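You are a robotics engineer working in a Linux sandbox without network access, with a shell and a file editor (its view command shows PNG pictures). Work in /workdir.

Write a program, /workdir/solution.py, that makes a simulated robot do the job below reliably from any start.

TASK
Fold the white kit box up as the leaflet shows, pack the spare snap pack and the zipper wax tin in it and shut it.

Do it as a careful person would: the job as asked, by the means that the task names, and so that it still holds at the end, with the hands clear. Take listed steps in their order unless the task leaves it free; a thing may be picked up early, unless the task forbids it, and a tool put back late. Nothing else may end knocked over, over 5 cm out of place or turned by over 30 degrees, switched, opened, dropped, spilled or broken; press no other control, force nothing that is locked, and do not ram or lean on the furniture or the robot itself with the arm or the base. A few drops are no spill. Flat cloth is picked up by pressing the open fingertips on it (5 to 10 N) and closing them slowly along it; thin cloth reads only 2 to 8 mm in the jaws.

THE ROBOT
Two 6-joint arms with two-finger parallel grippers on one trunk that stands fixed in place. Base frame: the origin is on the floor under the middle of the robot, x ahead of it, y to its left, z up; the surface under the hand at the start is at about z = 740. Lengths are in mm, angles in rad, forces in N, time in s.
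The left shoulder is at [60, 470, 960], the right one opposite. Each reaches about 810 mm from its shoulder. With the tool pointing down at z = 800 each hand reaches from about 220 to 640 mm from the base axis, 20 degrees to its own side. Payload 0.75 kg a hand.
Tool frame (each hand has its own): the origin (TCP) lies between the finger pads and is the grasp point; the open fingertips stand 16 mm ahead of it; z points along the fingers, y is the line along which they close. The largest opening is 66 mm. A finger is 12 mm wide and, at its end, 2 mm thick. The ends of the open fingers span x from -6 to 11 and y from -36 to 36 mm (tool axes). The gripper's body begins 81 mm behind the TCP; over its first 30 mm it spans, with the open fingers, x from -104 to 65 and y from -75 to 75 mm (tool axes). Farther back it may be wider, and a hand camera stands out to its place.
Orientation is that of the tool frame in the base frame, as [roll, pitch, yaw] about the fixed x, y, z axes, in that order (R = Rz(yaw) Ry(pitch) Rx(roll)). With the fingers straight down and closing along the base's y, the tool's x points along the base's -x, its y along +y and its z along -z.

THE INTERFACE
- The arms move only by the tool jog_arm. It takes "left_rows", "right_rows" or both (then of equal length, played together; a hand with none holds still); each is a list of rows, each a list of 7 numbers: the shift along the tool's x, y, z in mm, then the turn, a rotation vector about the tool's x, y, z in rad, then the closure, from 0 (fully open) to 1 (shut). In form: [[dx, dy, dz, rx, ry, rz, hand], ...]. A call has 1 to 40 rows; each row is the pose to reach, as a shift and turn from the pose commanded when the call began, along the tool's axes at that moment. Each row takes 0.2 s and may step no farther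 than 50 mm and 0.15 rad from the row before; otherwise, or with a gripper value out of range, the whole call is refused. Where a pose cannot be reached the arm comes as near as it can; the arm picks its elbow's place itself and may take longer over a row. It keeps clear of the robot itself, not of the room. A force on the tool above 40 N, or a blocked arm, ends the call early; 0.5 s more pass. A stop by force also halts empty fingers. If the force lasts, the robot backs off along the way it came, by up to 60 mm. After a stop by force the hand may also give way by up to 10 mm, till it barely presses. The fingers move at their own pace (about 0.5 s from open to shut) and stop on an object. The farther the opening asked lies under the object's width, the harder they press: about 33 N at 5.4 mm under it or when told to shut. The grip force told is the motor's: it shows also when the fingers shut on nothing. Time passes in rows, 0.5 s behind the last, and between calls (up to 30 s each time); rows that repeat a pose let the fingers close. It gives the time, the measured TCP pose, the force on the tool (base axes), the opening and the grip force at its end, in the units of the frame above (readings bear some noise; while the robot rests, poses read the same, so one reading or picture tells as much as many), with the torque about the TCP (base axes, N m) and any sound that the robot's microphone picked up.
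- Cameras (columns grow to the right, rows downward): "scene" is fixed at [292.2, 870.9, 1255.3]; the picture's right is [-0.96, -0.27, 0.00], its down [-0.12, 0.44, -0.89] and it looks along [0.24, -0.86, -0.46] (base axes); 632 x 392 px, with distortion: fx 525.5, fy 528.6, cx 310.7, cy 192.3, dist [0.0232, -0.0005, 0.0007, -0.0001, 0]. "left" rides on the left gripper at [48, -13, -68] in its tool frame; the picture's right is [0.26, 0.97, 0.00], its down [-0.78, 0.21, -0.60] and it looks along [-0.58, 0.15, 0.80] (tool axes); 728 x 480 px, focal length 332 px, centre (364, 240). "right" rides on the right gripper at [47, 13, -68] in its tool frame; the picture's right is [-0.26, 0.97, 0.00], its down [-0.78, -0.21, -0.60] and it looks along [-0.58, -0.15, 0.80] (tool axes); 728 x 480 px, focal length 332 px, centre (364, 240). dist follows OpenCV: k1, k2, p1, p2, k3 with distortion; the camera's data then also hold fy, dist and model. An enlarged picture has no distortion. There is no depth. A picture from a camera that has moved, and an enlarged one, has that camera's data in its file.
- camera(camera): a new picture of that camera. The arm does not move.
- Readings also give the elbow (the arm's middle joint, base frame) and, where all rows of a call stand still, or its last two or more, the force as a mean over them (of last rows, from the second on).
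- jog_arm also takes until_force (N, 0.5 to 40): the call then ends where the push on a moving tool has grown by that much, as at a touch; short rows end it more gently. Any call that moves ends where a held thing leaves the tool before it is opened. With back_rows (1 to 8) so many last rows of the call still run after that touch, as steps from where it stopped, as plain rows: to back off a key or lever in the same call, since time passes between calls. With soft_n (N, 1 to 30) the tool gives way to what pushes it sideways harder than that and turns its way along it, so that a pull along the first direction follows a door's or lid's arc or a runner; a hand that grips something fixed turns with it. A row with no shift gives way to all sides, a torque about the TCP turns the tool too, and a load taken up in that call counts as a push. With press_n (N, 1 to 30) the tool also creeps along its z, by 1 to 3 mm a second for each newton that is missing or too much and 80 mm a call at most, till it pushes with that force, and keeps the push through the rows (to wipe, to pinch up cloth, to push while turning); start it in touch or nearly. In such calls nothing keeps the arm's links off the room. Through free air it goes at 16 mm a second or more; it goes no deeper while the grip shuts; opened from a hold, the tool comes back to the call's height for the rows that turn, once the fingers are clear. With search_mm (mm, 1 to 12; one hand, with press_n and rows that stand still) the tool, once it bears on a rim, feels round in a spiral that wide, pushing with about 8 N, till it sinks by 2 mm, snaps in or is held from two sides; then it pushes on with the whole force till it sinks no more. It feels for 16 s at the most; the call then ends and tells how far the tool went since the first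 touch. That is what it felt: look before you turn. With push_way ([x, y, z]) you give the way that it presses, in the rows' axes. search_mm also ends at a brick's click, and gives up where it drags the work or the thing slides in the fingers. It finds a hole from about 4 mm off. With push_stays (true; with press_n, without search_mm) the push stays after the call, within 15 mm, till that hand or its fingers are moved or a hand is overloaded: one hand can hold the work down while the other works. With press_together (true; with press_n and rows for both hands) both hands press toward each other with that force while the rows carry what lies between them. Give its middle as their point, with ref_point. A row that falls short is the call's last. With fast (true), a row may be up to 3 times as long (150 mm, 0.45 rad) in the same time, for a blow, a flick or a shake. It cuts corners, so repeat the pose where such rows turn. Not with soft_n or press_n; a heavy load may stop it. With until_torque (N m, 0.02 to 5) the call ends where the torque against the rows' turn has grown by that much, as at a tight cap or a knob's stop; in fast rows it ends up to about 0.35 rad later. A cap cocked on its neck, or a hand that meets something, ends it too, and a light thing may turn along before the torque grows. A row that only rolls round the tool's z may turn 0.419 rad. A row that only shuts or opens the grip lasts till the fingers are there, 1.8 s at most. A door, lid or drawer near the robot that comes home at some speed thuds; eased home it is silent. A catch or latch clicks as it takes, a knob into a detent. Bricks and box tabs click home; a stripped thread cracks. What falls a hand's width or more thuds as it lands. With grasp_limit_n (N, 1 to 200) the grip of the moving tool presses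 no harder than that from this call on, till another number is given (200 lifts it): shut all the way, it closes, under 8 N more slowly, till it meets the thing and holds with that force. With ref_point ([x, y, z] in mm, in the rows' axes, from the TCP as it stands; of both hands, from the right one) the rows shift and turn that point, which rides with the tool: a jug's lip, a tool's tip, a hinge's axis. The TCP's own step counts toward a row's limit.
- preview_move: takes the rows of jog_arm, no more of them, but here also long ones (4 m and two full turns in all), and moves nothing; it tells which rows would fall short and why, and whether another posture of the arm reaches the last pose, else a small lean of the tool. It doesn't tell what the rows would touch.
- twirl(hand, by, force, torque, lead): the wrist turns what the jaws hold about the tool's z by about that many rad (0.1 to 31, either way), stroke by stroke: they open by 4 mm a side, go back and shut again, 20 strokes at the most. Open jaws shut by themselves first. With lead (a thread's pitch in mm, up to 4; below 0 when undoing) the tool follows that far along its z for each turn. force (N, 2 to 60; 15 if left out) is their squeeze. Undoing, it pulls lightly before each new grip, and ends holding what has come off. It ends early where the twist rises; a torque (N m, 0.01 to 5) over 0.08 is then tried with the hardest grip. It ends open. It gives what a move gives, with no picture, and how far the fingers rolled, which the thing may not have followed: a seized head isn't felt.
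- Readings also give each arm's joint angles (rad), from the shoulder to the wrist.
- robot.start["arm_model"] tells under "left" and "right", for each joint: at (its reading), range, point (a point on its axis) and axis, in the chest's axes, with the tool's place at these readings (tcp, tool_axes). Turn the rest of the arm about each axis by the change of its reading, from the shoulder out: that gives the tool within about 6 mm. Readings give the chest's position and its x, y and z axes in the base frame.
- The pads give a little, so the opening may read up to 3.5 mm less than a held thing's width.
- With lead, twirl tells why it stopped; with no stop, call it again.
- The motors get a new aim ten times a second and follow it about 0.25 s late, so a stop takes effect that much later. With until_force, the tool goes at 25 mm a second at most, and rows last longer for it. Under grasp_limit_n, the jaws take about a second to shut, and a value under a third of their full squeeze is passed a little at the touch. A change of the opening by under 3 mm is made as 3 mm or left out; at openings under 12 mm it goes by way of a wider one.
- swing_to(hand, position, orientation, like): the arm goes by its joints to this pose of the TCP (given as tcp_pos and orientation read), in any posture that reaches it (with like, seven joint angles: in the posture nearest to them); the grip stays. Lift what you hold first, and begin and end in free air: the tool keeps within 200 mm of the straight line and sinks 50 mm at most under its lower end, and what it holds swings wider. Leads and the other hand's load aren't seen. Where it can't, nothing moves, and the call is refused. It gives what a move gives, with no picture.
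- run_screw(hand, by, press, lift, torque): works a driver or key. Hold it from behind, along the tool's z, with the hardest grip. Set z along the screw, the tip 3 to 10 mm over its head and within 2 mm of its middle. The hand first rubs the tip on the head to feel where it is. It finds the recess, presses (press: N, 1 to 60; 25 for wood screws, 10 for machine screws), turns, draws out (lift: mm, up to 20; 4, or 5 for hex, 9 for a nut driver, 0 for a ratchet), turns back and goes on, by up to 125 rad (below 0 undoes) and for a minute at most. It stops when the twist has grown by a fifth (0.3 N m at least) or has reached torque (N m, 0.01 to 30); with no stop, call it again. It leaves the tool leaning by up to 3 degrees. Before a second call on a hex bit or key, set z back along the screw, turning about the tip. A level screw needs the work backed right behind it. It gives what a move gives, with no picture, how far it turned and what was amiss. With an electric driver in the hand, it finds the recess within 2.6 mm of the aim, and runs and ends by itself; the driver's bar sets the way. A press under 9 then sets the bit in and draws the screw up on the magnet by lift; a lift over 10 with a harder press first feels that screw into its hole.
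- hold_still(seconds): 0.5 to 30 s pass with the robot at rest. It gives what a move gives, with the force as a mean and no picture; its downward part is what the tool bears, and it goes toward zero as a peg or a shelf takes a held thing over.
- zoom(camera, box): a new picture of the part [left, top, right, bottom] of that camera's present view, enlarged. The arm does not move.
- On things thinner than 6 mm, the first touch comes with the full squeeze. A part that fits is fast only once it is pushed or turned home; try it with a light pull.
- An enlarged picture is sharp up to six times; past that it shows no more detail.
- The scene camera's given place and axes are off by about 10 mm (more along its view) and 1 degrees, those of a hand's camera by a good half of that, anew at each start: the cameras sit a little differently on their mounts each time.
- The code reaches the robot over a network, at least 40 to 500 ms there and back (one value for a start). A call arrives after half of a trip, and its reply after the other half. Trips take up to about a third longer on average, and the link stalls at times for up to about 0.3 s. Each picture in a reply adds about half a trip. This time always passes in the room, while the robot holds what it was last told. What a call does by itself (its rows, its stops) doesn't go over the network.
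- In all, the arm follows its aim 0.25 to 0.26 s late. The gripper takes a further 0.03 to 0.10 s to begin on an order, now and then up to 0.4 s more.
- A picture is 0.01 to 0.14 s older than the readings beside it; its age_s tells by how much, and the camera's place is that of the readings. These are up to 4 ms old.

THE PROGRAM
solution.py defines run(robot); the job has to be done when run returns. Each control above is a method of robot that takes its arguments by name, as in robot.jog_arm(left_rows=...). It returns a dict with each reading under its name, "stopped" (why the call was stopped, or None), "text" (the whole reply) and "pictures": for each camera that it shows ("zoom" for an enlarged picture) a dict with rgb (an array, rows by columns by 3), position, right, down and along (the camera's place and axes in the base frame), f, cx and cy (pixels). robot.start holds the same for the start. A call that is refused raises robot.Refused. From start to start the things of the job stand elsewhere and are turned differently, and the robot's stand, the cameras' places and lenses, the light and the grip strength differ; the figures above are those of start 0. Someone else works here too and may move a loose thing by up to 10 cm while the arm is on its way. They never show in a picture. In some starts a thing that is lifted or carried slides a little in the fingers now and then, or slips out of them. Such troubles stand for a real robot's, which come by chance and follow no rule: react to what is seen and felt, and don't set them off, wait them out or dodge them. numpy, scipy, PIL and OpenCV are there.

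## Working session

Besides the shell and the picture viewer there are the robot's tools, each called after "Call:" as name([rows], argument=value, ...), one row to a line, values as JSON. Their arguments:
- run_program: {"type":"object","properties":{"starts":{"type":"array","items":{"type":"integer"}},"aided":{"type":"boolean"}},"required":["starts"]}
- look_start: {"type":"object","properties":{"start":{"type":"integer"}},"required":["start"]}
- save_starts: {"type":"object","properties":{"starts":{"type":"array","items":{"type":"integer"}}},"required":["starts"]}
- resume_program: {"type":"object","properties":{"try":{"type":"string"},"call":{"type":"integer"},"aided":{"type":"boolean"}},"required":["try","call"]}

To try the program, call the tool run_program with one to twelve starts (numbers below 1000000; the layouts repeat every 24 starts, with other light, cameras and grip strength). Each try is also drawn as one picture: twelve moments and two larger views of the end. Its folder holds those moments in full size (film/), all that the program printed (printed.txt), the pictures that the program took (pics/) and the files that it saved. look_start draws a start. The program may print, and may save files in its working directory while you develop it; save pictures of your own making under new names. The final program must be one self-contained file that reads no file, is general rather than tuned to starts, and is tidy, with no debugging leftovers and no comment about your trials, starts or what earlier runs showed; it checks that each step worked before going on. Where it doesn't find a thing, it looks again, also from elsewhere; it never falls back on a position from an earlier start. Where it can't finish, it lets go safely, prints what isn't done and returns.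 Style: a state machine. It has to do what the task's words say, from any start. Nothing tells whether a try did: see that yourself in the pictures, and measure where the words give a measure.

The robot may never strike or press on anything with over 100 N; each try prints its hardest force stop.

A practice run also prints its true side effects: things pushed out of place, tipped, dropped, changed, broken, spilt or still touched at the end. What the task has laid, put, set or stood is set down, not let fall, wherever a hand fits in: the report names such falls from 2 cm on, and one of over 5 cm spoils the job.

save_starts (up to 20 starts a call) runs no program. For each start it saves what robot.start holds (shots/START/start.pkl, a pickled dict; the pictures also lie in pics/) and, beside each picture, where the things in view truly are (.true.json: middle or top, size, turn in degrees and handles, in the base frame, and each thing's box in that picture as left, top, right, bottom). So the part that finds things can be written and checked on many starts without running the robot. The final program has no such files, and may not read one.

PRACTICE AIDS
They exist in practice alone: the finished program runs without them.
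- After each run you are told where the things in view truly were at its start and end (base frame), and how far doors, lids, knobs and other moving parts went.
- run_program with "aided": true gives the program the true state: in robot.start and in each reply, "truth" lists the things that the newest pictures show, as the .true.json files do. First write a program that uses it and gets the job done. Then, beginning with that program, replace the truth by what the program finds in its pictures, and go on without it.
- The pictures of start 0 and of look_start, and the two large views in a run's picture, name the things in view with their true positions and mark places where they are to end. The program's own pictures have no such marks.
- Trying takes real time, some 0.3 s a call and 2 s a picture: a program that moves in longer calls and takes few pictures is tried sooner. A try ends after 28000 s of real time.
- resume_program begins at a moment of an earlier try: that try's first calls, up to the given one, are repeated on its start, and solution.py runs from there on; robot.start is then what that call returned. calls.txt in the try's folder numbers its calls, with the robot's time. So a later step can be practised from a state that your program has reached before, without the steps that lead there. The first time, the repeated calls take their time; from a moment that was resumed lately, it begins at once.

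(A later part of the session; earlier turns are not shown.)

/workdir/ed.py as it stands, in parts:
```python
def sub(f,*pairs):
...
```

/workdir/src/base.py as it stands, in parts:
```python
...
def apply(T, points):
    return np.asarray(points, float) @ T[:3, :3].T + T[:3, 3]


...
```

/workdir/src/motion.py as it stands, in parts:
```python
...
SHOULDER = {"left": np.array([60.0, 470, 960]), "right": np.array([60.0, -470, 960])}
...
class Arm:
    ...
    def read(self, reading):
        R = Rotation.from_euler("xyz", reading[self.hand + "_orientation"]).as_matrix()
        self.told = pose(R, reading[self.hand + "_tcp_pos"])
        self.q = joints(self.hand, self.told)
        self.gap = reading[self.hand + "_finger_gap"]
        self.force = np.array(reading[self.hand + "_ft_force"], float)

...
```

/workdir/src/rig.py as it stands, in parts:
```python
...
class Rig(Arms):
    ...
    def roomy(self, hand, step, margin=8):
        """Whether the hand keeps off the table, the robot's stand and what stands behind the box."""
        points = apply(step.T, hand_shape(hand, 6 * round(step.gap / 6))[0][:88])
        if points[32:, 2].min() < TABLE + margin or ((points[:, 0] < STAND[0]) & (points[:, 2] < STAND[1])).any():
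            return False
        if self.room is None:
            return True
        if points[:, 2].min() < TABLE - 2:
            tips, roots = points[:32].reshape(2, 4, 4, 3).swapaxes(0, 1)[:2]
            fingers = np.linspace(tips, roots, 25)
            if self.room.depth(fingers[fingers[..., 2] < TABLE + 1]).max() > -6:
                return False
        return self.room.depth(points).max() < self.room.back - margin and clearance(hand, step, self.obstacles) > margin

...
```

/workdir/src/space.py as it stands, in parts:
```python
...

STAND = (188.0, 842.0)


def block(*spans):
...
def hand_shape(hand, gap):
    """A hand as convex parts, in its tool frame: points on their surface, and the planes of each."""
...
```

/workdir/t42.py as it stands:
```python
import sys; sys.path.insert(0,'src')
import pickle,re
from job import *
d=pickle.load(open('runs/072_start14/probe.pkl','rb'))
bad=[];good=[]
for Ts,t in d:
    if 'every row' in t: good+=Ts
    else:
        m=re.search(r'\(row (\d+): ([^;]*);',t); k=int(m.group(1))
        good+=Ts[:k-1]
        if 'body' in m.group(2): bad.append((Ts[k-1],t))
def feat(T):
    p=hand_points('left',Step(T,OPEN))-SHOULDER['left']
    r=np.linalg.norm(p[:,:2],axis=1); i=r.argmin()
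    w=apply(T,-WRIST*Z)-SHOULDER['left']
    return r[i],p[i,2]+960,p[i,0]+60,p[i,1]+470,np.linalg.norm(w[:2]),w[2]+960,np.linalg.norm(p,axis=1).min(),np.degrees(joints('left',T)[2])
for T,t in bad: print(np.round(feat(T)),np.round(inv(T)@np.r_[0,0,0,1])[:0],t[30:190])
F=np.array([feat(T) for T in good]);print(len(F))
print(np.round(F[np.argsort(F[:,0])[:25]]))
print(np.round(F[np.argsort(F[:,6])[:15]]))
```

```bash
cd /workdir && cat >> t42.py <<'E'
print('---')
G=F[(F[:,0]>90)&(F[:,7]>148)]
G=np.unique(np.round(G),axis=0)
print(len(G)); np.set_printoptions(threshold=10000,suppress=True); print(G[np.argsort(-G[:,7])][:45])
E
python t42.py | sed -n '/---/,$p'; cat src/pack.py
```

```text
---
133
[[ 100. 1038.  113.  385.  143. 1016.  119.  162.]
 [  96. 1048.  116.  548.  136. 1039.  113.  161.]
 [  94. 1060.  152.  450.  135. 1046.  115.  161.]
 [  90.  932.  125.  532.  153. 1037.   94.  159.]
 [  98. 1051.  102.  381.  142. 1046.  119.  159.]
 [ 123.  975.  177.  506.  167.  964.  124.  159.]
 [ 121.  870.  177.  504.  178.  979.  141.  157.]
 [ 113.  932.  147.  397.  170. 1016.  116.  157.]
 [ 130. 1032.  187.  500.  169. 1010.  142.  157.]
 [ 133.  996.  187.  508.  176.  987.  137.  157.]
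 [ 125. 1052.  139.  373.  167. 1028.  145.  157.]
 [ 117. 1072.  175.  445.  157. 1057.  127.  156.]
 [ 107.  927.  158.  426.  172. 1019.  112.  156.]
 [ 118.  896.  177.  480.  177. 1002.  133.  156.]
 [ 121. 1055.  162.  535.  170. 1045.  130.  155.]
 [ 107.  902.  123.  556.  174. 1032.  111.  155.]
 [ 147.  843.  204.  501.  189.  950.  149.  155.]
 [ 125. 1071.  143.  377.  162. 1055.  127.  155.]
 [ 126. 1074.  168.  535.  163. 1053.  129.  155.]
 [ 128. 1052.  152.  559.  173. 1037.  157.  155.]
 [ 106.  935.  161.  439.  174. 1037.  109.  155.]
 [  94.  928.  152.  488.  151. 1072.   97.  155.]
 [  93. 1107.  153.  465.  137. 1091.  100.  155.]
 [  93.  981.  147.  503.  133. 1092.   95.  155.]
 [ 117.  931.  145.  390.  181. 1021.  120.  154.]
 [ 102.  944.  161.  486.  170. 1048.  103.  154.]
 [ 102.  944.  155.  433.  181. 1035.  103.  154.]
 [ 152.  991.  207.  511.  194.  983.  156.  154.]
 [ 130.  900.  187.  497.  190. 1009.  143.  154.]
 [ 147.  945.  205.  494.  193.  932.  148.  154.]
 [ 150.  953.  208.  445.  192.  941.  150.  154.]
 [ 101. 1119.  142.  529.  143. 1097.  108.  153.]
 [ 123.  949.  182.  461.  182. 1040.  123.  153.]
 [ 129.  850.  187.  494.  198.  953.  168.  153.]
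 [ 132.  857.  189.  498.  201.  960.  168.  153.]
 [ 137. 1058.  164.  560.  182. 1041.  168.  153.]
 [  96.  987.  156.  462.  143. 1099.  100.  153.]
 [  90.  995.  149.  485.  146. 1095.   95.  153.]
 [ 111. 1081.  165.  434.  162. 1072.  120.  153.]
 [ 112.  892.  169.  445.  191. 1016.  120.  153.]
 [ 151. 1043.  208.  500.  189. 1020.  163.  153.]
 [ 102. 1010.  162.  461.  159. 1089.  104.  152.]
 [ 127.  939.  179.  426.  190. 1029.  129.  152.]
 [ 135.  918.  192.  497.  196. 1014.  141.  152.]
 [ 143.  899.  198.  509.  196. 1009.  155.  152.]]
from craft import *
# ---8<---
# ---------------------------------------------------------------- packing and shutting

SQUEEZE = 14.0
FLAP = 45.8
TUCK_SLOPE = 150


class Packer(Folder):
    """Puts the things into the box and shuts it."""

    def __init__(self, robot):
        super().__init__(robot)
        self.held = self.on_lid = None

    # -- packing

    def lies_inside(self, item):
        """Whether the thing lies on the box's floor, clear of where the wings and the flap come down."""
        corners = apply(inv(self.box.T) @ item.T, item.corners)
        return np.abs(corners[:, 0]).max() < 75 and np.abs(corners[:, 1] - 5).max() < 56

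    def places_inside(self, item):
        """Where on the box's floor the thing may be put, beside what lies there already."""
        taken = [apply(inv(self.box.T) @ other.T, other.corners)[:, 0] for other in self.items
                 if other is not item and other.packed]
        half, places = item.corners[:, 0].max(), []
        for side in (1, -1):
            inner = max((side * corners).max() for corners in taken) if taken else -np.inf
            if inner + 2 * half + 5 < 72:
                across = np.clip((inner + 72) / 2, abs(item.across), 70 - half) if taken else abs(item.across)
                places.append(self.box.T @ pose(p=[side * across, 3, 2 * HALF_CARD]))
        return places

    def places_aside(self, item):
        """Free places on the table, as far out as each hand reaches on its own side."""
        trial, places = self.without(item), []
        taken = np.vstack([card_points(self.box), trial.obstacles])
        for hand, side in zip(HANDS, (1, -1)):
            points = (self.table_point(depth, side * across) for across in range(900, 320, -15) for depth in range(50, 320, 15))
            free = (pose(rot(Z * (heading_of(self.room.inward) + turn) * RAD), point) for point in points
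                    if self.room.bare(point) and np.linalg.norm((taken - point)[:, :2], axis=1).min() > 48 for turn in (0, 90))
            reached = (T for T in free if any(trial.allowed(hand, [Step(T @ grasp, OPEN)]) for grasp, _ in item.grasps()))
            places += itertools.islice(reached, 4)
        return places

    def without(self, item):
        """The same scene, in which the thing is no obstacle."""
        trial = copy.copy(self)
        trial.items = [other for other in self.items if other is not item]
        return trial

    def plan_transfer(self, item, places):
        """A hand, and its poses for taking the thing and for setting it down at one of the places."""
        trial = self.without(item)
        walls, options = standing(self.box), []

        def fits(hand, step, room):
            return trial.allowed(hand, [step, step.shifted(80 * Z)]) and clearance(hand, step, walls) > room
        for hand, (grasp, turns) in itertools.product(HANDS, item.grasps()):
            pick = next((step for gap in (OPEN, item.width + 10) if fits(hand, step := Step(item.T @ grasp, gap), 3)), None)
            for turn, place in itertools.product(turns, places) if pick else ():
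                put = Step(place @ pose(rot(Z * turn * RAD)) @ grasp, item.width + 9)
                if fits(hand, put, 1):
                    spare = min(0.3, *(self[hand].spare(step.T) for step in (pick, put)))
                    wrist = abs(joints(hand, pick.T)[5] - joints(hand, put.T)[5])
                    options.append((spare - 2 * (1 + grasp[2, 2]) - 0.03 * wrist, hand, pick, put))
        if not options:
            raise Stuck(f"no hand can take the {item.name} to its place")
        return max(options, key=lambda option: option[0])[1:]

    def aim_at(self, hand, item):
        """Looks at the thing from the hand above it; tells whether it lies where it was thought to."""
        view = self.picture(hand)
        share, T = item.fit(view, item.T, 10)
        if share < 0.5:
            self.spot_items([view, self.picture("scene")])
            return False
        moved, item.T = offset(T, item.T), T
        return np.linalg.norm(moved[:2]) < 8 and abs(moved[5]) < 0.15

    def transfer(self, item, places):
        """Takes the thing and sets it down at one of the places, carrying it as low as the walls allow."""
        for _ in range(4):
            hand, pick, put = self.plan_transfer(item, places)
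            self.approach(**{hand: pick.shifted(70 * Z)})
            before = item.T
            if self.aim_at(hand, item):
                break
            if not item.seen:
                raise Stuck(f"the {item.name} is no longer there")
        else:
            raise Stuck(f"the {item.name} does not stay in one place")
        pick = Step(item.T @ inv(before) @ pick.T, pick.gap)
        self.place(60, **{hand: [pick.shifted(30 * Z), pick]})
        self.grip(hand, 0, grasp_limit_n=SQUEEZE)
        self.held, item.put = (hand, item, pick), False
        self.probe(hand, pick)
        self.carry_item([Step(pick.shifted(70 * Z).T, 0.0)], 80)
        self.set_down(put, self.confirm)
        item.put = True
        self.park(hand)

    def holds_item(self):
        hand, item, _ = self.held
        return item.width - 7 < self[hand].gap < item.width + 4

    def carry_item(self, way, speed):
        hand, item, _ = self.held
        if not (self.holds_item() and self.place(speed, 2.5, **{hand: way}) and self.holds_item()):
            raise Stuck(f"the {item.name} is not in the fingers")

    def set_down(self, put, check=None):
        """Takes the held thing over the walls to a place, lowers it until it is borne there, and lets it go."""
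        hand, item, pick = self.held
        self.carry_item(self.route(hand, self[hand].step, Step(put.shifted(68 * Z).T, 0.0), 1, TABLE + 72), 150)
        if check:
            check()
        self.carry_item([Step(put.shifted(8 * Z).T, 0.0)], 60)
        self.move(20, **{hand: [Step(put.T, 0.0, -1.5 * Z)]})
        self.probe(hand, put)
        self.grip(hand, put.gap, grasp_limit_n=200)
        self.held, item.T = None, put.T @ inv(pick.T) @ item.T
        self.move(60, True, **{hand: [self[hand].step.shifted(70 * Z)]})

    def plan_fetch(self, item, places):
        """A way for a fingertip to draw a far thing over the table to where a hand can take it to one of the places."""
        trial = self.without(item)
        others = np.vstack([card_points(self.box), trial.obstacles])
        top = apply(item.T, THICKNESS * Z) - 8 * lift(self.room.inward)
        trial.room = copy.copy(self.room)
        trial.room.back = max(self.room.back + 10, self.room.depth(top) + 28)
        hand = min(HANDS, key=lambda hand: np.linalg.norm(top - SHOULDER[hand]))
        heading, there = heading_of(top - SHOULDER[hand]), copy.copy(item)
        shifts = [rot(Z * (heading + turn) * RAD) @ X * -far for far in range(50, 200, 35) for turn in range(-75, 76, 15)]
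        room = min(48, np.linalg.norm((others - top)[:, :2], axis=1).min() - 3)
        for shift in sorted(shifts, key=lambda shift: max(500, np.linalg.norm((top + shift - SHOULDER[hand])[:2])) + 0.2 * np.linalg.norm(shift)):
            there.T = pose(p=0.8 * shift) @ item.T
            gaps = np.linalg.norm((others[:, None] - [top + shift * t for t in (0.25, 0.5, 0.75, 1)])[..., :2], axis=-1)
            if gaps.min() > room and self.room.depth(top + shift) > 60:
                if self.without(item).imagine(self.box, lambda rig: rig.plan_transfer(there, places)):
                    for pitch, swing, roll in itertools.product((75, 65, 58, 52), (0, -15, 15), (0, 90, -90, 150, -150)):
                        way = [fingertip(pointing(heading + swing, pitch, roll), top + shift * t) for t in np.linspace(0, 1, 5)]
                        if trial.allowed(hand, way + [Step(way[0].shifted(60 * Z).T, OPEN)]):
                            if all(clearance(hand, step, standing(self.box)) > 8 for step in way):
                                return hand, way
        raise Stuck(f"the {item.name} is out of reach")

    def fetch(self, item, places):
        hand, way = self.plan_fetch(item, places)
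        self.approach(**{hand: Step(way[0].shifted(60 * Z).T, OPEN)})
        if self.aim_at(hand, item):
            hand, way = self.plan_fetch(item, places)
            self.place(60, **{hand: [way[0].shifted(10 * Z)]})
            self.move(30, **{hand: [way[0], Step(way[0].T, 0.0, -6 * Z)]})
            self.move(50, **{hand: [Step(step.T, 0.0, -6 * Z) for step in way[1:]]})
            self.release(hand)
        self.park(hand)

    # -- shutting

    def slope(self):
        return self.box.angles["back"] + self.box.angles["lid"]

    def closed_to(self, slope, flap=None):
        """The box with its lid turned so far over from flat, the back wall having gone first."""
        back = min(90, slope - ramp(slope, (40, 0), (100, 10)))
        return self.box.bent({"back": back, "lid": slope - back, "flap": flap or self.box.angles["flap"]})

    def closer(self, slope, swing, flip):
        """The shut fingers on the outside of the lid. They begin at its end and slide toward its crease."""
        point = apply(self.closed_to(slope).frames()["lid"], [0, LID_END - ramp(slope, (60, 12), (125, 63)), -HALF_CARD])
        R = Crease(self.box, "back").facing(ramp(slope, (90, 32), (150, 50)), swing, flip)
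        return Step(holding(R, [2.5, 0, TIP], point), 0.0)

    def tucks(self, top):
        """Ways for the free hand: a fence before the front wall, then the upright back of a finger pushes the flap's edge in."""
        crease, back = Crease(self.box, "front"), self.box.T[:3, 1]
        box = self.box if abs(self.slope() - TUCK_SLOPE) < 8 else self.closed_to(TUCK_SLOPE)
        first = np.clip(box.angles["flap"], 50, 70) - 12
        edges = [apply(box.bent({"flap": flap}).frames()["flap"], [0, LID_END + FLAP, -HALF_CARD])
                 for flap in np.linspace(first, top + TUCK_SLOPE - box.angles["back"] - box.angles["lid"], 8)]
        points = [edge - min(below, edge[2] - TABLE - 64) * Z for edge, below in zip(edges, np.linspace(7, 12, 8))]
        for swing, flip, pitch in itertools.product(SWINGS, (90, -90), (45, 55)):
            low, steep = (crease.facing(p, swing, flip) for p in (pitch, 72))
            corner = [2.5, math.copysign(2, steep[:, 1] @ back), TIP]
            fence = Step(holding(low, corner, self.box.point(0, -69, 45)), 0.0)
            arc = [Step(holding(steep, corner, point), 0.0) for point in points]
            yield [fence.shifted(-30 * back), fence], [arc[0].shifted(-25 * back)], arc

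    def plan_tuck(self, hand, turned, top):
        """The free hand's way, clear of the hand on the lid."""
        swept = np.vstack([standing(self.closed_to(slope), ["front", "top", "inner"]) for slope in range(110, TUCK_SLOPE + 1, 8)])
        taken = Sweep(hand, [self.closer(slope, *turned) for slope in (TUCK_SLOPE, 166)])
        ways = ((fence, start, arc) for fence, start, arc in self.tucks(top)
                if taken.leaves(arc[-1]) > 6 and clearance(OTHER[hand], fence[-1], swept) > 5)
        return self.choose(OTHER[hand], ways, standing(self.box, carried_by("back")), 0)

    def plan_shut(self):
        """The hand for the lid and how it is turned, and the other hand's way to its place as a fence."""
        hand = Crease(self.box, "back").hand()
        for turned in itertools.product(SWINGS, (90, -90)):
            way = [self.closer(slope, *turned) for slope in np.linspace(25, 180, 12)]
            if self.allowed(hand, way + [self.above(hand, way[0]), self.above(hand, way[-1])]):
                if tuck := self.imagine(self.box, lambda rig: rig.plan_tuck(hand, turned, 112)):
                    return hand, turned, tuck[0]
        raise Stuck("the hands have no room to shut the box")

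    def insist(self, hand, goal, way, forces):
        """Pushes harder while the fingertip stays behind its goal; gives how far behind it is in the end."""
        for force in forces:
            if (tip_of(goal.T) - self[hand].tip) @ way > 2.5:
                self.probe(hand, goal)
                self.work(20, hand, [Step(goal.T, 0.0, force * way)])
        self.probe(hand, goal)
        return (tip_of(goal.T) - self[hand].tip) @ way

    def turn_lid(self, slope, speed, forces):
        """Takes the finger on the lid to a slope, bearing down with one force after the other; tells whether the lid came along."""
        hand, turned = self.on_lid
        slopes = np.linspace(self.slope(), slope, 2 + round(abs(slope - self.slope()) / 10))[1:]
        way = [Step(self.closer(s, *turned).T, 0.0, -forces[0] * Z) for s in slopes]
        self.work(speed, hand, way)
        self.box, self.unsure = self.closed_to(slope), ["back", "lid"]
        return self.insist(hand, way[-1], -Z, forces[1:]) < 5

    def reach_for_lid(self):
        """Sets one hand behind the lid and the other as a fence before the front wall; gives the fence's way back."""
        hand, turned, fence = self.arrange(lambda rig: rig.plan_shut(), *STATIONS["lid"])
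        first = self.closer(self.slope() - 15, *turned)
        self.on_lid = hand, turned
        self.approach(**{hand: first.shifted(30 * self.box.T[:3, 1]), OTHER[hand]: fence[0]})
        self.place(50, **{hand: [first], OTHER[hand]: fence[1:]})
        return {OTHER[hand]: fence[:1]}

    def lower_lid(self):
        """Pushes the back wall upright and the lid over until its flap hangs just above the front wall."""
        away = self.reach_for_lid()
        self.turn_lid(TUCK_SLOPE, 40, (0, 1.5, 3, 5, 7))
        self.move(60, True, **away)

    def tuck_flap(self, top):
        """Bends the flap in with the free hand and lowers the lid with it; tells whether the lid went down freely."""
        hand, back = OTHER[self.on_lid[0]], self.box.T[:3, 1]
        fence, start, arc = self.plan_tuck(*self.on_lid, top)
        self.place(60, **{hand: start})
        self.work(25, hand, arc)
        self.insist(hand, arc[-1], back, (0.7, 1.4, 2.1))
        free = self.turn_lid(166, 20, (3, 5, 7, 9))
        self.move(50, True, **{hand: [arc[-1].shifted(10 * Z - 45 * back), Step(fence[0].shifted(-30 * back).T, OPEN)]})
        return free

    def flap_inside(self):
        """Whether the front wall looks even. A flap that sticks out ends there in a bright edge, with a shadow under it."""
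        view = self.picture(OTHER[self.on_lid[0]])
        across, height = np.meshgrid(np.arange(-56, 57, 4), np.arange(8, 47))
        colours, seen = view.colours(apply(self.box.T, np.stack([across, np.full(across.shape, -68), height], -1)))
        light = np.log(colours.mean(-1)[:, seen.all(0)] + 8)
        return light.size > 0 and np.median(light[4:] - light[:-4], axis=1).max() < 0.8

    def press_lid(self):
        hand, turned = self.on_lid
        self.turn_lid(180, 20, (0, 2, 4, 6))
        self.move(20, **{hand: [Step(self.closer(180, *turned).T, 0.0, self[hand].push - 3 * Z)]})
        self.probe(hand)
        self.wait(6)
        self.box = self.box.bent(SHUT)
        self.release(hand)
        self.park(OTHER[hand])
        self.park(hand)
```

```bash
cd /workdir && cat ed.py mock.py mockall.sh dev.sh build.py; cat src/ops.py
```

```text
def sub(f,*pairs):
    s=open('/workdir/src/'+f).read()
    for a,b in pairs:
        if isinstance(a,tuple):
            i=s.index(a[0]);j=s.index(a[1],i) if a[1] else len(s);s=s[:i]+b+s[j:]
        else:
            assert s.count(a)==1,(f,a,s.count(a));s=s.replace(a,b)
    open('/workdir/src/'+f,'w').write(s)
"""kinematic dry run: python mock.py start   (pictures are those of the start; Dev.mock=True; calibrate is skipped)"""
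import os;os.environ['OMP_NUM_THREADS']=os.environ['OPENBLAS_NUM_THREADS']='1'
import sys,pickle,json,glob,runpy,copy; sys.path.insert(0,'/workdir/src')
from ops import *
import rig
class Refused(Exception):pass
class Fake:
    Refused=Refused
    def __init__(s,n):
        d=pickle.load(open(f'/workdir/shots/{n}/start.pkl','rb'));s.pics=d['pictures']
        s.truth=json.load(open(glob.glob(f'/workdir/shots/{n}/pics/*scene*.true.json')[0]))['things']
        s.T={h:pose(Rotation.from_euler('xyz',d[h+'_orientation']).as_matrix(),d[h+'_tcp_pos']) for h in HANDS};s.gap={h:66. for h in HANDS};s.t=0;s.n=0
        s.start=dict(s.rep(),pictures=s.pics)
    def rep(s):
        r=dict(time_s=s.t,stopped=None,text='',truth=s.truth,pictures={})
        for h in HANDS:
            r.update({h+'_tcp_pos':s.T[h][:3,3].tolist(),h+'_orientation':Rotation.from_matrix(s.T[h][:3,:3]).as_euler('xyz').tolist(),h+'_finger_gap':max(s.gap[h],47 if getattr(s,'limit',200)<100 else 1.8),h+'_ft_force':[0,0,0],h+'_finger_force':0})
        return r
    def jog_arm(s,left_rows=None,right_rows=None,**k):
        rows={h:r for h,r in zip(HANDS,(left_rows,right_rows)) if r};T0=dict(s.T);s.limit=k.get('grasp_limit_n',getattr(s,'limit',200));s.n+=1;warn={}
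        N=len(next(iter(rows.values())));assert 1<=N<=40
        for i in range(N):
            for h,r in rows.items():
                T=T0[h]@pose(rot(r[i][3:6]),r[i][:3]);D=inv(s.T[h])@T;assert 0<=r[i][6]<=1
                assert np.linalg.norm(D[:3,3])<=50 and np.linalg.norm(rotvec(D[:3,:3]))<=.15
                q0=joints(h,s.T[h]);s.T[h]=T;s.gap[h]=66*(1-r[i][6]);q=joints(h,T)
                if (q<JOINT_LOW).any() or (q>JOINT_HIGH).any() or np.abs(forward(h,q)-T).max()>.5 or np.abs(q-q0).max()>.6: warn[h+' limit']=q.round(2).tolist()
                if q[4]<.12: warn[h+' singular']=q.round(2).tolist()
                p=hand_points(h,Step(T,s.gap[h]))
                if ((p[:,0]<182)&(p[:,2]<836)).any(): warn[h+' stand']=1
                if hasattr(Fake,'room') and Fake.room.depth(p).max()>Fake.room.back: warn[h+' back']=round(Fake.room.depth(p).max()-Fake.room.back)
            g=clearance('left',Step(s.T['left'],s.gap['left']),hand_points('right',Step(s.T['right'],s.gap['right'])))
            if g<warn.get('hands',5): warn['hands']=round(g,1)
        s.t+=N*.2+.5
        key=tuple(sorted(warn))
        if warn and key!=getattr(s,'last',None):
            import traceback;print('WARN call',s.n,warn,[f.name for f in traceback.extract_stack()[-7:-2]])
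        if warn or s.n>getattr(s,'lastn',0)+3: s.last=key
        if warn: s.lastn=s.n
        return s.rep()
    def hold_still(s,seconds): s.t+=seconds;s.n+=1;return s.rep()
    def camera(s,camera): s.n+=1;return dict(stopped=None,text='taken',truth=s.truth,pictures={camera:s.pics[camera]})
    def zoom(s,camera,box): s.n+=1;return dict(stopped=None,text='taken',truth=s.truth,pictures={'zoom':s.pics[camera]})
import motion;motion.trailing=lambda h,T:(np.zeros(6),np.zeros(6));motion.STIFFNESS=motion.STIFFNESS*1e6
Ops.mock=True
def load(c,robot,path):
    s=c.__new__(c);s.__dict__.update(pickle.load(open(path,'rb')));s.robot=robot;s.views=[];s.reply=robot.start;Fake.room=s.room
    for h in HANDS: robot.T[h]=s[h].told;robot.gap[h]=s[h].gap;s[h].aim=Step(s[h].told,s[h].gap)
    return s
Ops.load=classmethod(load)
import builtins;P=builtins.print
builtins.print=lambda *x,**k:P(*x,**{'end':'\n' if '-v' in sys.argv else ' ',**k}) if 'file' in k or '-v' in sys.argv or (x and str(x[0]).startswith(('WARN','While','#c','#s','#f','END'))) else None
import functools
for n in [int(a) for a in sys.argv[1:] if a!='-v'] or [20]:
    def calibrate(s):
        s.calibration.misfits=0
        s.box=Box(pickle.load(open('/workdir/scenes.pkl','rb'))[n][1]);s.room=Fake.room=pickle.load(open('/workdir/rooms.pkl','rb'))[n];s.park(*HANDS)
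        for h in HANDS:
            for st in s.viewpoints(h,4): s.travel(**{h:st})
            s.park(h)
    Rig.calibrate=calibrate
    F=Fake(n);t=time.time()
    try: runpy.run_path('/workdir/solution.py')['run'](F);P(n,'ok',F.n,'calls',round(F.t),'s; cpu',round(time.time()-t))
    except (Stuck,GiveUp) as e: P(n,'STUCK',e)
#!/bin/bash
# mockall.sh starts...
cd /workdir; printf '%s\n' "$@" | xargs -P2 -I{} sh -c 'python mock.py {} > /tmp/mock_{}.txt 2>&1'; for n in "$@"; do sed 's/#//g; s/\. */ /g' /tmp/mock_$n.txt | cut -c1-${W:-700}; done
cat > /workdir/solution.py <<'F'
import sys; sys.path.insert(0,'/workdir/src')
from ops import *
def run(robot):
    go(robot)
F
"""python build.py [out]: the one-file program"""
import re,sys
HEAD='''"""Folds the white kit box from its flat blank, packs the snap pack and the wax tin in it and shuts it.

The program keeps a model of the box (where it lies, and the angle of each crease) and fits it to the edges in its pictures
after every step. The flat blank first serves as a target to calibrate the arms and the cameras. One hand then holds the
card down while the other bends a panel past its place, so that the crease sets. The state machine is the class Job, at the end.
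"""
import copy
import functools
import itertools
import math
from collections import Counter

import cv2
import numpy as np
from scipy import ndimage
from scipy.ndimage import map_coordinates
from scipy.optimize import least_squares
from scipy.spatial import ConvexHull
from scipy.spatial.transform import Rotation

'''
parts=[]
for m in 'base motion card sight calib space room things rig craft pack job'.split():
    s=open(f'/workdir/src/{m}.py').read()
    s=s[s.index('X, Y, Z = '):] if m=='base' else s.split('# ---8<---\n')[1]
    s=re.sub(r';self\.probe\([^\n]*\)','',s);s=re.sub(r'(?m)^ *self\.probe\([^\n]*\)\n','',s)
    parts.append(s.strip('\n')+'\n')
out=HEAD+'\n\n'.join(parts)
assert 'probe(' not in out
open(sys.argv[1] if sys.argv[1:] else '/workdir/solution.py','w').write(out)
compile(out,'solution.py','exec');print(out.count('\n'),'lines; longest',max(map(len,out.splitlines())))
from job import *
from dev import extra
import pickle,time,os
np.set_printoptions(precision=1,suppress=True,linewidth=200)
import builtins,sys
if 'mock' not in sys.argv[0] and os.path.exists('solution.py') and os.getcwd()!='/workdir':
    _P=builtins.print;_L=open('log.txt','w',buffering=1);builtins.print=lambda *a,**k:_P(*a,file=_L)
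NAMES={'front':'front wall','top':'wall top','inner':'inner wall','back':'back wall','lid':'lid','flap':'lid flap'}
for s,n in ((-1,'left'),(1,'right')):
    NAMES['side',s]=n+' side';NAMES['wing',s]=n+' lid wing';NAMES['ear',s,-1]=n+' front ear';NAMES['ear',s,1]=n+' back ear'
def short(k): return k if isinstance(k,str) else k[0][0]+''.join('-+'[x>0] for x in k[1:])
def packv(v):
    d={k:x for k,x in v.__dict__.items() if k not in('smooth','hidden','shade','rgb','pallor')};d['png']=cv2.imencode('.png',v.rgb)[1];return d
def unpackv(d):
    v=View(dict(rgb=cv2.imdecode(d['png'],1),f=d['focus'][0],fy=d['focus'][1],cx=d['centre'][0],cy=d['centre'][1],position=d['told'][:3,3],right=d['told'][:3,0],down=d['told'][:3,1],along=d['told'][:3,2]),d['camera'],d['tool']);v.eye=d['eye'];return v
def fmt(A): return ' '.join(f'{short(k)}={v:.0f}' for k,v in A.items() if abs(v)>.9 and not(k[0] in('side','ear') and A.get('inner',0)>80 and abs(v-91)<3.5))
class Ops(Job):
    truth=None;t=0;n=0;mock=False;cheat=True;stop=None;cap=760
    def take(s,r):
        super().take(r)
        if s.truth is None: s.truth={};s.n=-1
        s.t=r.get('time_s',s.t);s.n+=1
        if s.n>s.cap: raise GiveUp('cap')
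        for t in r.get('truth') or []:
            k=t['name'].replace('white kit box ','');o=s.truth.get(k)
            if o and 'centre' in t and k in('white kit box','spare snap pack','zipper wax tin') and (math.dist(o['centre'],t['centre'])>25 or t['tilt']>6 and t['tilt']>o['tilt']+3): print('  ~',s.n,k,o['centre'],'->',t['centre'],'tilt',t['tilt']) if k!='white kit box' or not s.__dict__.get('moving') else 0
            s.truth[k]=t
        e=[l for l in extra(r) if l.strip()] if 'text' in r else []
        if e and 'time_s' in r and len(r.get('pictures') or [])<2: print('  !',s.n,[l[:160] for l in e])
        return r
    def true_angles(s): return {k:float(s.truth[n]['now']) for k,n in NAMES.items() if n in s.truth}
    def true_error(s):
        t=s.truth.get('white kit box')
        return f"tilt {t['tilt']} true-est {np.r_[np.array(t['centre'][:2])-s.box.T[:2,3],(t['yaw']-s.box.yaw+90)%180-90]}" if t else ''
    def views(s):
        s.last=super().views();return s.last
    def follow(s):
        if s.mock: s.unsure=[];return [1]
        before,creases=s.box,list(s.unsure)
        import rig;t0=rig.track;got=[]
        rig.track=lambda *a:(got.append(t0(*a)),got[0])[1]
        r=super().follow();rig.track=t0;A=s.true_angles()
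        o='est: '+' '.join(f'{short(k)}={v:.0f}' for k,v in got[0].box.angles.items() if k in creases or abs(v-A.get(k,v))>9)+f' fit {got[0].share:.2f}'
        print(f'look #{s.n} t={s.t:.0f}',fmt(A),o,'moved',offset(s.box.T,before.T)[[0,1,5]]/[1,1,RAD],s.true_error())
        pickle.dump(dict(views=[packv(v) for v in s.last],creases=creases,before=before,box=s.box,true=A,truth=s.truth.get('white kit box'),hands={h:s[h].step for h in HANDS},items=[it.T for it in s.items],n=s.n),open('looks.pkl','ab'))
        return r
    def spot_items(s,views):
        if s.mock:
            for it in s.items:
                t=s.truth[it.name];it.seen=True
                if it.T is None: it.T=pose(rot(Z*t['yaw']*RAD),[*t['centre'][:2],TABLE])
            return
        super().spot_items(views)
        print('    items',*[None if not it.seen else (np.array(s.truth[it.name]['centre'][:2])-it.T[:2,3]).round() if it.name in s.truth else it.T[:2,3].round() for it in s.items])
    def confirm(s):
        if s.mock: return
        import rig;F=rig.Fit;got=[]
        rig.Fit=lambda *a,**k:(got.append(F(*a,**k)),got[0])[1]
        try: super().confirm()
        finally: rig.Fit=F;f=got[0];print('    confirm',f.expected,round(f.share,2),offset(f.box.T,s.box.T)[[0,1,5]]/[1,1,RAD])
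    def probe(s,hand,step=None):
        if s.mock or not s.truth: print('    probe gap',s[hand].gap,'F',s[hand].force,'err',None if step is None else s[hand].tip-tip_of(step.T));return
        F=s[hand].force;s.picture('scene');print('    probe',fmt(s.true_angles()),s.true_error(),'gap',s[hand].gap,'F',F,'err',None if step is None else s[hand].tip-tip_of(step.T))
    def aim_at(s,hand,item):
        if s.mock: return True
        T=item.T;r=super().aim_at(hand,item);print('    aim',r,None if item.T is None else offset(item.T,T)[[0,1,5]]/[1,1,RAD]);return r
    def attempt(s,what):
        print('#--',what,s.attempts[what]+1,'call',s.n);super().attempt(what)
    def press(b,force=HOLD,**steps):
        if len(steps)==1:
            for h,st in steps.items(): print('  holder',h,apply(inv(b.box.T),tip_of(st.T))[:2].round(),'pitch',round(math.asin(-st.T[2,2])/RAD))
        super().press(force,**steps)
    def carry(b,goal):
        print('#carry',goal.T[:2,3].round(),round(goal.yaw));b.moving=1;super().carry(goal);print('#c->',b.box.T[:2,3].round(),round(b.box.yaw))
    def slide(b,goal):
        print('#slide',goal.T[:2,3].round(),round(goal.yaw));b.moving=1;super().slide(goal);print('#s->',b.box.T[:2,3].round(),round(b.box.yaw))
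    def arrange(b,*a):
        r=super().arrange(*a);b.moving=0;return r
    def fetch(s,item,places):
        print('#fetch',item.name)
        if s.mock: w=s.plan_fetch(item,places)[1]
        super().fetch(item,places)
        if s.mock: item.T=pose(p=tip_of(w[-1].T)-tip_of(w[0].T))@item.T
    def transfer(s,item,places):
        super().transfer(item,places);print('#shifted',item.name,item.T[:2,3].round())
    def puller(s,goal):
        r=super().puller(goal);print('#single',r[0][-1].T[:2,3].round());return r
    def search(s,item):
        print('#search',item.name);super().search(item)
    def roll_front(s):
        r=super().roll_front();s.clicks+=2*s.mock;return r
    def flap_inside(s):
        if s.mock: return True
        r=super().flap_inside();print('    flap inside',r,fmt(s.true_angles()));return r
    def calibrate(s):
        super().calibrate();print('misfits',s.calibration.misfits,'room',round(heading_of(s.room.inward),1),round(s.room.edge),round(s.room.back))
    def save(s,tag):
        if s.mock: return
        d={k:v for k,v in s.__dict__.items() if k not in('robot','reply','last')};c=d['calibration']=copy.copy(s.calibration);c.fits=[]
        v=d['scene']=copy.copy(s.scene);v.rgb=v.smooth=v.hidden=v.shade=v.pallor=None
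        pickle.dump(d,open(f'state_{s.n}.pkl','wb'));print('#== state',tag,'call',s.n)
    @classmethod
    def load(c,robot,path):
        s=c.__new__(c);s.__dict__.update(pickle.load(open(path,'rb')));s.robot=robot;s.reply=robot.start
        for it in s.items: it.seen=getattr(it,'seen',it.T is not None);it.put=getattr(it,'put',it.packed)
        s.__dict__={'unsure':[],'held':None}|s.__dict__
        return s
def _saving(name):
    def state(s):
        if name==s.stop: return 'done'
        s.save(name);return getattr(Job,name)(s)
    setattr(Ops,name,state)
for _n in 'sides ears front roll lock wings flap back pack lower tuck shut'.split(): _saving(_n)
def go(robot,path=None,state='survey',**k):
    b=Ops.load(robot,path) if path else Ops(robot);b.__dict__.update(k)
    b.state=state
    try: b.run();print('END done')
    except (Stuck,GiveUp) as e: print('END',e)
    return b
def auto(robot,cands,**k):
    """cands: (run,call,state); picks the one whose arms match the start"""
    def d(c):
        a=pickle.load(open(f'/workdir/runs/{c[0]}/state_{c[1]}.pkl','rb'))
        return abs(a['t']-robot.start['time_s'])
    c=min(cands,key=d);print('resume',c,d(c));return go(robot,f'/workdir/runs/{c[0]}/state_{c[1]}.pkl',c[2],**k)
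```

```bash
cd /workdir && cat src/craft.py
```

```text
from rig import *
# ---8<---
# ---------------------------------------------------------------- folding

WALL = 55.0
LID_END = 244.9
SET = 0.6
FRONT_EARS = [("ear", s, -1) for s in (1, -1)]
ROLLED = {"front": 90, "top": 85, "inner": 95, ("side", 1): 90, ("side", -1): 90} | dict.fromkeys(FRONT_EARS, 90)
SWINGS = (0, 10, -10, 20, -20, 30, -30)
# Where the upper and the lower fingertip go to roll the front wall: how far in from its foot, and how high.
ROLL = [(-96, 40, -97.2, 38.4), (-75, 68, -76.2, 66.4), (-53, 88, -81, 48), (-25, 101, -59, 52), (-1, 104, -36, 54), (19, 100, -18, 51),
        (35, 88, -13, 46), (45, 73, -11, 40), (48, 57, -9, 27), (46, 42, -6, 15), (39, 28, -4.5, 13), (29, 18, -4.5, 13), (17, 13, -4, 13)]
# The same for a wall that has been rolled before and has sprung back into a hook.
ROLL_AGAIN = [(-52, 76, -92, 21), (-14, 84, -54, 29), (13, 90, -25, 36), (34, 88, -8, 42), (42, 72, -4, 38), (44, 57, -4, 27),
              (42, 42, -4, 16)] + ROLL[-3:]


# For a finger that turns a panel up: the panel's length, where along its crease it may be taken, and where it is pushed.
REACH = {"side": (WALL, (-80, 50), (43, -10)), "front": (116, (-74, 74), (43, 0)), "wing": (47.3, (184, 214), (35, 196)),
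         "flap": (45.8, (-61, 61), (34, -30)), "back": (178.2, (-76, 76), (165, 0))}
# Where the box may lie for a step: how deep on the table, how turned against the edge, and how far to the left.
STATIONS = {"side": ((52, 46, 58, 40), (-90, -95, -85), (50, 20, 80)),
            "front": ((56, 50, 64, 44), (-8, -12, -4), (20, 0, 50, -20, 80)),
            "roll": ((60, 75, 50), (-8, -12, -4), (20, 0, 50, -20, 80)),
            "wing": ((180, 186, 174), (90, 95, 85), (0, 30, -30, 60)),
            "flap": ((122, 116, 104, 92), (20, 16, 12), (-50, -20, -80, 10)),
            "back": ((116, 122, 104, 92, 80), (20, 16, 12, 8), (-50, -20, -80, 10)),
            "lid": ((120, 100, 150), (10, 20, 0, -15), (0, -40, 40, 80))}
ALONG_EDGE = (0, 50, -50, 100, -100, 150, -150, 200, -200, 250, -250)


def holding_spots(name):
    """Where a finger may hold the card down while the panel is turned up, the best places first."""
    if name == "flap":
        return [(u, v) for v in (168, 156) for u in (35, 50, 20)]
    if kind(name) == "wing":
        return [(-name[1] * u, v) for u in (10, 30, 50) for v in (160, 148)]
    if kind(name) == "side":
        return [(-name[1] * u, v) for u in (22, 0) for v in (12, -12, 35)]
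    spots = itertools.product((-45, -22, 0, 22, 45), (-35, -12, 12, 35))
    return sorted(spots, key=lambda spot: (name == "front") * abs(spot[1] - 25) + 0.2 * math.hypot(*spot))


def ramp(x, *pairs):
    return float(np.interp(x, *zip(*pairs)))


class Crease:
    """A level crease. Points are given from a place on it: so far out from it, and so high above it."""

    def __init__(self, box, name, along=0.0):
        parent, point, axis, _ = PANELS[name]
        T = box.frames()[parent]
        self.axis = T[:3, :2] @ axis
        self.out = np.cross(Z, self.axis)
        self.along = T[:3, :2] @ np.abs(axis)
        self.centre = apply(T, lift(point)) + along * self.along

    def at(self, out, height, along=0.0):
        return self.centre + out * self.out + height * Z + along * self.along

    def around(self, radius, angle, behind=2.5, along=0.0):
        """A point behind the panel when that stands at the angle."""
        cosine, sine = math.cos(angle * RAD), math.sin(angle * RAD)
        return self.at(radius * cosine + behind * sine, radius * sine - behind * cosine, along)

    def facing(self, pitch, swing, flip):
        """The tool's axes with the fingers' faces along the crease, pointing down across it and by swing along it."""
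        return pointing(heading_of(-self.out), pitch, flip) @ rot(Y * swing * RAD)

    def hand(self):
        """The hand on whose side the panel lies."""
        return "left" if self.out[1] > 0 else "right"


class Folder(Rig):
    """Folds the creases of the box, one hand holding it down while the other works."""

    # -- placing the box for a step

    def station(self, depth, turn, across=0.0):
        """The box with its middle so deep on the table, turned against the edge, and so far to the left."""
        middle = self.table_point(depth, across)[:2]
        return self.kept_on_table(Box.at(*middle, heading_of(self.room.inward) + turn, self.box.angles))

    def stations(self, depths, turns, acrosses):
        """All such places, the first of each list first. For a table that stands askew, mirrored and other ones follow."""
        skew = heading_of(self.room.inward)
        others = sorted(range(0, 360, 12), key=lambda turn: abs(wrap((skew + turn - self.box.yaw) * RAD)))
        more_turns = [*turns, *(180 - turn for turn in turns), *others]
        for lists in (depths, turns, acrosses), (depths[:3], more_turns, np.add(ALONG_EDGE, 3 * skew)):
            for picks in sorted(itertools.product(*map(enumerate, lists)), key=lambda picks: sum(k for k, _ in picks)):
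                yield self.station(*(value for _, value in picks))

    def walled(self):
        return max(self.box.angles["side", s] for s in (-1, 1)) > 60

    def leads_to(self, goal):
        """Whether the goal is another place than the box's, within a hand's reach, and nothing to pack lies between the two."""
        if np.abs(goal.corners() - self.box.corners()).max() < 10:
            return False
        path = self.slide_path(goal)
        if np.linalg.norm(np.diff([box.point(0, 45) for box in path], axis=0), axis=1).max() > 120:
            return False
        return not self.walled() or self.imagine(goal, lambda rig: any(rig.drags(path[:-4:-1])))

    def imagine(self, box, plan):
        """What plan gives with the box lying so, or None if it finds no way."""
        trial = copy.copy(self)
        trial.box = box
        try:
            return plan(trial)
        except Stuck:
            return None

    def arrange(self, plan, *places):
        """Gives what plan makes of the box, after moving the box to one of the places if that is needed."""
        for _ in range(12):
            if found := self.imagine(self.box, plan):
                return found
            goal = next((box for box in self.stations(*places) if self.imagine(box, plan) and self.leads_to(box)), None)
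            if goal is None:
                raise Crowded()
            if self.walled():
                self.carry(goal)
            else:
                self.slide(goal)
            self.look()
        raise Stuck("the box does not get to where the hands need it")

    def drags(self, path):
        """Ways to pinch a standing wall and take the box along the path, each with how good it is."""
        walls = [((s * 86.5, v), (1, 0), [("side", s)])
                 for v in (0, 25, -25) for s in (1, -1) if self.box.angles["side", s] > 60]
        if self.box.angles["inner"] > 80:
            walls = [((u, -63.3), (0, 1), carried_by("front") + FRONT_EARS) for u in (0, 35, -35)] + walls
        for (k, (spot, normal, names)), hand, tilt, flip in itertools.product(
                enumerate(walls), HANDS, (0, 15, -15, 30, -30), (90, -90)):
            grasp = holding(rot(lift(normal) * tilt * RAD) @ pointing(heading_of(normal), 90, flip), [2.5, 0, TIP], lift(spot, 27))
            way = [Step(box.T @ grasp, 0.0) for box in path]
            way = [Step(way[0].T, 44.0)] + way + [Step(way[-1].T, 30.0)]
            spare = min(self[hand].spare(step.T) for step in way)
            turns = np.abs(np.diff([joints(hand, step.T) for step in way], axis=0)).max()
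            if turns < 0.5 and self.allowed(hand, way + [self.above(hand, way[0]), self.above(hand, way[-1])]):
                if clearance(hand, way[0], standing(self.box, names)) > 4:
                    yield min(spare, 0.3) - abs(tilt) / 150 - k / 100, hand, way

    def carry(self, goal):
        """Drags the box by a wall toward the goal, as far as one hand can take it."""
        path = self.slide_path(goal)
        while not (options := list(self.drags(path))):
            if len(path) <= 2:
                raise Stuck("no hand can take the box there")
            path = path[:max(2, len(path) * 3 // 4)]
        _, hand, way = max(options, key=lambda option: option[0])
        self.approach(**{hand: way[0]})
        self.pinch(hand)
        self.place(90, **{hand: [step.shifted(3 * Z) for step in way[1:-1]] + [way[-2].shifted(Z)]})
        self.box = Box(self[hand].now @ inv(way[0].T) @ self.box.T, self.box.angles).level()
        self.grip(hand, way[-1].gap)
        self.park(hand)

    # -- one hand holds, the other works

    def choose(self, hand, ways, walls, room=4):
        """The first of the ways, each given in parts, that the hand can go without touching the walls."""
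        for parts in ways:
            way = sum(parts, [])
            if self.allowed(hand, way) and self.allowed(hand, [self.above(hand, way[0]), self.above(hand, way[-1])]):
                if all(clearance(hand, step, walls) > room for step in way):
                    return parts
        raise Stuck(f"the {hand} hand finds no room")

    def helper(self, worker, spots, way, bends, height=2 * HALF_CARD):
        """How the other hand can hold the box down, out of the way of the worker and of the panels as they move."""
        walls = np.vstack([standing(self.box.bent(angles)) for angles in [{}] + bends])
        taken = Sweep(worker, [self.above(worker, way[0])] + way + [self.above(worker, way[-1])], walls[walls[:, 2] > TABLE + height + 1])
        return {OTHER[worker]: self.holder(OTHER[worker], [self.box.point(u, v, height) for u, v in spots], taken)}

    def work(self, speed, hand, way):
        """Goes a way in touch with the card. A panel that slips from between the fingers is no reason to stop."""
        for _ in range(4):
            if self.move(speed, **{hand: way}):
                return
            if "left the tool" not in self.reply["text"]:
                break
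            way = way[np.argmin([np.linalg.norm(tip_of(step.T) - self[hand].tip) for step in way]):]
        raise Stuck("a finger was stopped")

    def pinch(self, hand):
        self.grip(hand, 0)
        if self[hand].gap < 0.9:
            raise Stuck("the fingers shut on nothing")

    def let_go(self, hand):
        """Lifts the working hand and then the holding one, and takes both out of view."""
        self.rise(hand)
        self.release(OTHER[hand])
        self.park(hand)
        self.park(OTHER[hand])

    def scoops(self, crease, length, span):
        """Places along a panel's edge where it overhangs the table, with points that lead a finger under it there."""
        slope = self.room.inward @ crease.along[:2]
        for overhang in (22, 18, 15, 30):
            along = -(self.room.depth(crease.at(length - 6, 0)) + overhang) / math.copysign(max(abs(slope), 0.1), slope)
            if span[0] < along < span[1] and abs(slope) > 0.5:
                yield along, [crease.at(length + out, height, along) for out, height in ((38, 16), (12, -6), (1, -6), (-7, -3))]

    # -- turning a panel up with one finger

    def shovels(self, name, top):
        """Ways for a finger to get behind a panel, to turn it up to an angle, and to let it spring back."""
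        crease, now = Crease(self.box, name), self.box.angles[name]
        length, span, (radius, middle) = REACH[kind(name)]
        starts = list(self.scoops(crease, length, span)) if now < 25 else [(middle, [])]
        angles = np.linspace(8 if now < 25 else now - 20, top, round(top / 7))
        paths = []
        for along, entry in starts:
            arc = [crease.around(ramp(angle, (30, length - 12), (60, radius)), angle,
                                 ramp(angle, (10, 4), (40, 2.5)), ramp(angle, (25, along), (70, middle))) for angle in angles]
            back = [point for point, angle in zip(arc, angles) if angle > min(SET * (top - 10) - 18, 70)][::-1]
            paths.append((entry or [arc[0] + 25 * crease.out], arc, back + [back[-1] + 25 * crease.out + 10 * Z]))
        for swing, pitch, parts, flip in itertools.product(SWINGS, (46, 54), paths, (90, -90)):
            finger = blade(crease.facing(pitch, swing, flip), np.zeros(3), crease.out)
            yield [[finger.shifted(point) for point in part] for part in parts]

    def plan_lift(self, name, top):
        hand = Crease(self.box, name).hand()
        parts = self.choose(hand, self.shovels(name, top), standing(self.box, carried_by(name) + FRONT_EARS * (name == "front")))
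        bends = [{name: angle} for angle in np.linspace(0, top, 8)]
        swept = np.vstack([standing(self.box.bent(angles)) for angles in bends])
        if ((swept[:, 0] < STAND[0] - 12) & (swept[:, 2] > TABLE + 30) & (swept[:, 2] < STAND[1])).any():
            raise Stuck("the card would meet the robot's stand")
        return hand, parts, self.helper(hand, holding_spots(name), sum(parts, []), bends)

    def turn_up(self, name, top, seconds, rest):
        """Bends a panel to an angle and keeps it there for a while, so that the crease sets at about rest."""
        hand, (entry, arc, back), holder = self.arrange(lambda rig: rig.plan_lift(name, top), *STATIONS[kind(name)])
        self.press(**holder)
        self.unsure = carried_by(name) if kind(name) == "side" else [name]
        self.approach(**{hand: entry[0]})
        self.work(30, hand, entry[1:] + arc[:1])
        self.work(60, hand, arc[1:])
        self.wait(seconds)
        self.probe(hand, arc[-1])
        self.move(80, True, **{hand: back})
        # A side that is bent so far forces its ears back against the front and the back wall.
        self.box = self.box.bent(dict.fromkeys(self.unsure, -18) | {name: rest})
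        self.let_go(hand)

    # -- the ears

    def twists(self, ear, bends):
        """Ways to hold an ear by its faces, far enough from its crease for a finger to fit into the fold, and turn it."""
        _, s, w = ear
        for tilt, flip in itertools.product((0, 10, -10, 14, -14), (1, -1)):
            grasp = holding(rot(Z * tilt * RAD) @ axes(-s * X, y=flip * Z), [2.5, 0, TIP], [s * 123.7, w * 101, 0])
            way = [Step(self.box.bent(angles).frames()[ear] @ grasp, 0.0) for angles in bends]
            yield [[Step(way[0].T, 42.0)] + way[1:]]

    def plan_ear(self, s, w):
        side, ear = ("side", s), ("ear", s, w)
        hand = Crease(self.box, side).hand()
        bends = [{ear: angle, side: ramp(angle, (0, self.box.angles[side]), (40, 85))}
                 for angle in np.linspace(max(self.box.angles[ear], -12), 168, 23)]
        way, = self.choose(hand, self.twists(ear, bends), standing(self.box, [side, ear]))
        return hand, way, self.helper(hand, [(-s * u, v) for u, v in ((60, 150), (100, 195), (60, 220))], way, [])

    def fold_ear(self, s, w):
        turns = [-90 + s * turn for turn in (8, 14, 2)]
        hand, way, holder = self.arrange(lambda rig: rig.plan_ear(s, w), (55, 45), turns, (40, 10, 70))
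        self.press(**holder)
        self.unsure = [("ear", s, w), ("side", s)]
        self.approach(**{hand: way[0]})
        self.pinch(hand)
        self.work(90, hand, way[1:])
        self.wait(5)
        self.work(90, hand, way[:12:-1])
        self.grip(hand, 24)
        self.box = self.box.bent({("ear", s, w): 92, ("side", s): 86})
        self.let_go(hand)

    # -- the front wall and its roll

    def curl(self):
        return self.box.angles["top"] + self.box.angles["inner"]

    def rolls(self):
        """Ways for one finger to roll the front wall's upper part in, while the other backs the wall."""
        crease, places = Crease(self.box, "front"), ROLL_AGAIN if self.curl() > 45 else ROLL
        for swing, flip in itertools.product(SWINGS, (90, -90)):
            yield [[blade(crease.facing(math.atan2(a - c, b - d) / RAD, swing, flip), crease.at(-a, b), -crease.out,
                          max(0, math.hypot(a - c, b - d) - 2)) for a, b, c, d in places]]

    def plan_roll(self):
        hand = Crease(self.box, "front").hand()
        way, = self.choose(hand, self.rolls(), standing(self.box, carried_by("front") + FRONT_EARS))
        bends = [{"front": 90, "top": angle} for angle in (0, 30, 60, 90, 120)]
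        return hand, way, self.helper(hand, [(u, v) for v in (35, 45) for u in (10, -10, 30, -30)], way, bends)

    def roll_front(self):
        """Rolls the wall in and pinches it; rocking the hand then lifts the tabs over the floor and works them into it."""
        hand, way, holder = self.arrange(lambda rig: rig.plan_roll(), *STATIONS["roll"])
        crease = Crease(self.box, "front")
        self.press(**holder)
        self.unsure = ["front", "top", "inner"]
        self.approach(**{hand: way[0]})
        self.work(45, hand, way[1:])
        self.pinch(hand)
        held, flat, self.clicks = self[hand].now, 0, 0
        rocking = [Step(turn_about(tip_of(held) + 9 * crease.out, crease.axis * turn * RAD) @ held, 0.0) for turn in (-9, 3)]
        for _ in range(7):
            self.work(30, hand, rocking)
            self.probe(hand)
            flat += 4 < self[hand].gap < 10
            if self.clicks >= 2 or flat == 3:
                break
        self.grip(hand, 30)
        self.box = self.box.bent(ROLLED)
        self.let_go(hand)

    def presser(self, spots, height):
        """A hand and a pose for it to press on one of the spots of the box from above."""
        for spot, pitch, hand, turn in itertools.product(spots, (90, 80, 70), HANDS, (90, -90, 0, 180)):
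            point = self.box.point(*spot, height)
            lean = rot(np.cross(unit(point - SHOULDER[hand]), Z) * (90 - pitch) * RAD)
            step = fingertip(lean @ pointing(self.box.yaw + turn, 90, 0), point)
            if self.allowed(hand, [step, step.shifted(50 * Z)]) and clearance(hand, step.shifted(8 * Z), standing(self.box)) > 4:
                return {hand: step}
        raise Stuck("no hand can press there")

    def lock_tabs(self, across):
        """Presses on the rolled wall, so that its tabs click into the floor."""
        goal = self.presser([(across, -62.5)], WALL + 3)
        self.press(14, **goal)
        self.wait(0.5)
        self.release(*goal)
        self.park(*goal)
```

```bash
cd /workdir && cat >> t42.py <<'E'
print('+++')
def f2(T):
    p=apply(T,hand_shape('left',66)[0][:88])-SHOULDER['left']; return np.linalg.norm(p[:,:2],axis=1).min()
print(np.round([f2(T) for T,t in bad]))
E
python t42.py | sed -n '/+++/,$p'
python - <<'E'
from ed import sub
sub('space.py',("STAND = (188.0, 842.0)\n","STAND = (188.0, 842.0)\nROUND_SHOULDER = 150.0\n"))
sub('rig.py',('''        """Whether the hand keeps off the table, the robot's stand and what stands behind the box."""''','''        """Whether the hand keeps off the table, the robot's stand, its own shoulder and what stands behind the box."""'''),
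('''            return False
        if self.room is None:''','''            return False
        if np.linalg.norm((points - SHOULDER[hand])[:, :2], axis=1).min() < ROUND_SHOULDER:
            return False
        if self.room is None:'''))
s=open('mock.py').read()
s=s.replace("                if hasattr(Fake,'room')","                if np.linalg.norm((p-SHOULDER[h])[:,:2],axis=1).min()<135: warn[h+' shoulder']=round(np.linalg.norm((p-SHOULDER[h])[:,:2],axis=1).min())\n                if hasattr(Fake,'room')")
open('mock.py','w').write(s)
E
sh dev.sh; time python mock.py 14 | sed 's/#//g' | cut -c1-3000
```

```text
+++
[ 86.  68.  99.  75.  60.  53. 147.  38.  55.  66.  20. 100.  87.  39.
 123.]
fetch zipper wax tin While raising the sides: the zipper wax tin is out of reach. fetch zipper wax tin While raising the sides: the zipper wax tin is out of reach. fetch zipper wax tin While raising the sides: the zipper wax tin is out of reach. fetch zipper wax tin While raising the sides: the zipper wax tin is out of reach. fetch zipper wax tin While raising the sides: the zipper wax tin is out of reach. END folding ('side', -1) did not work 14 ok 40 calls 77 s; cpu 142
real	2m22.363s
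user	2m20.721s
sys	0m0.077s
```

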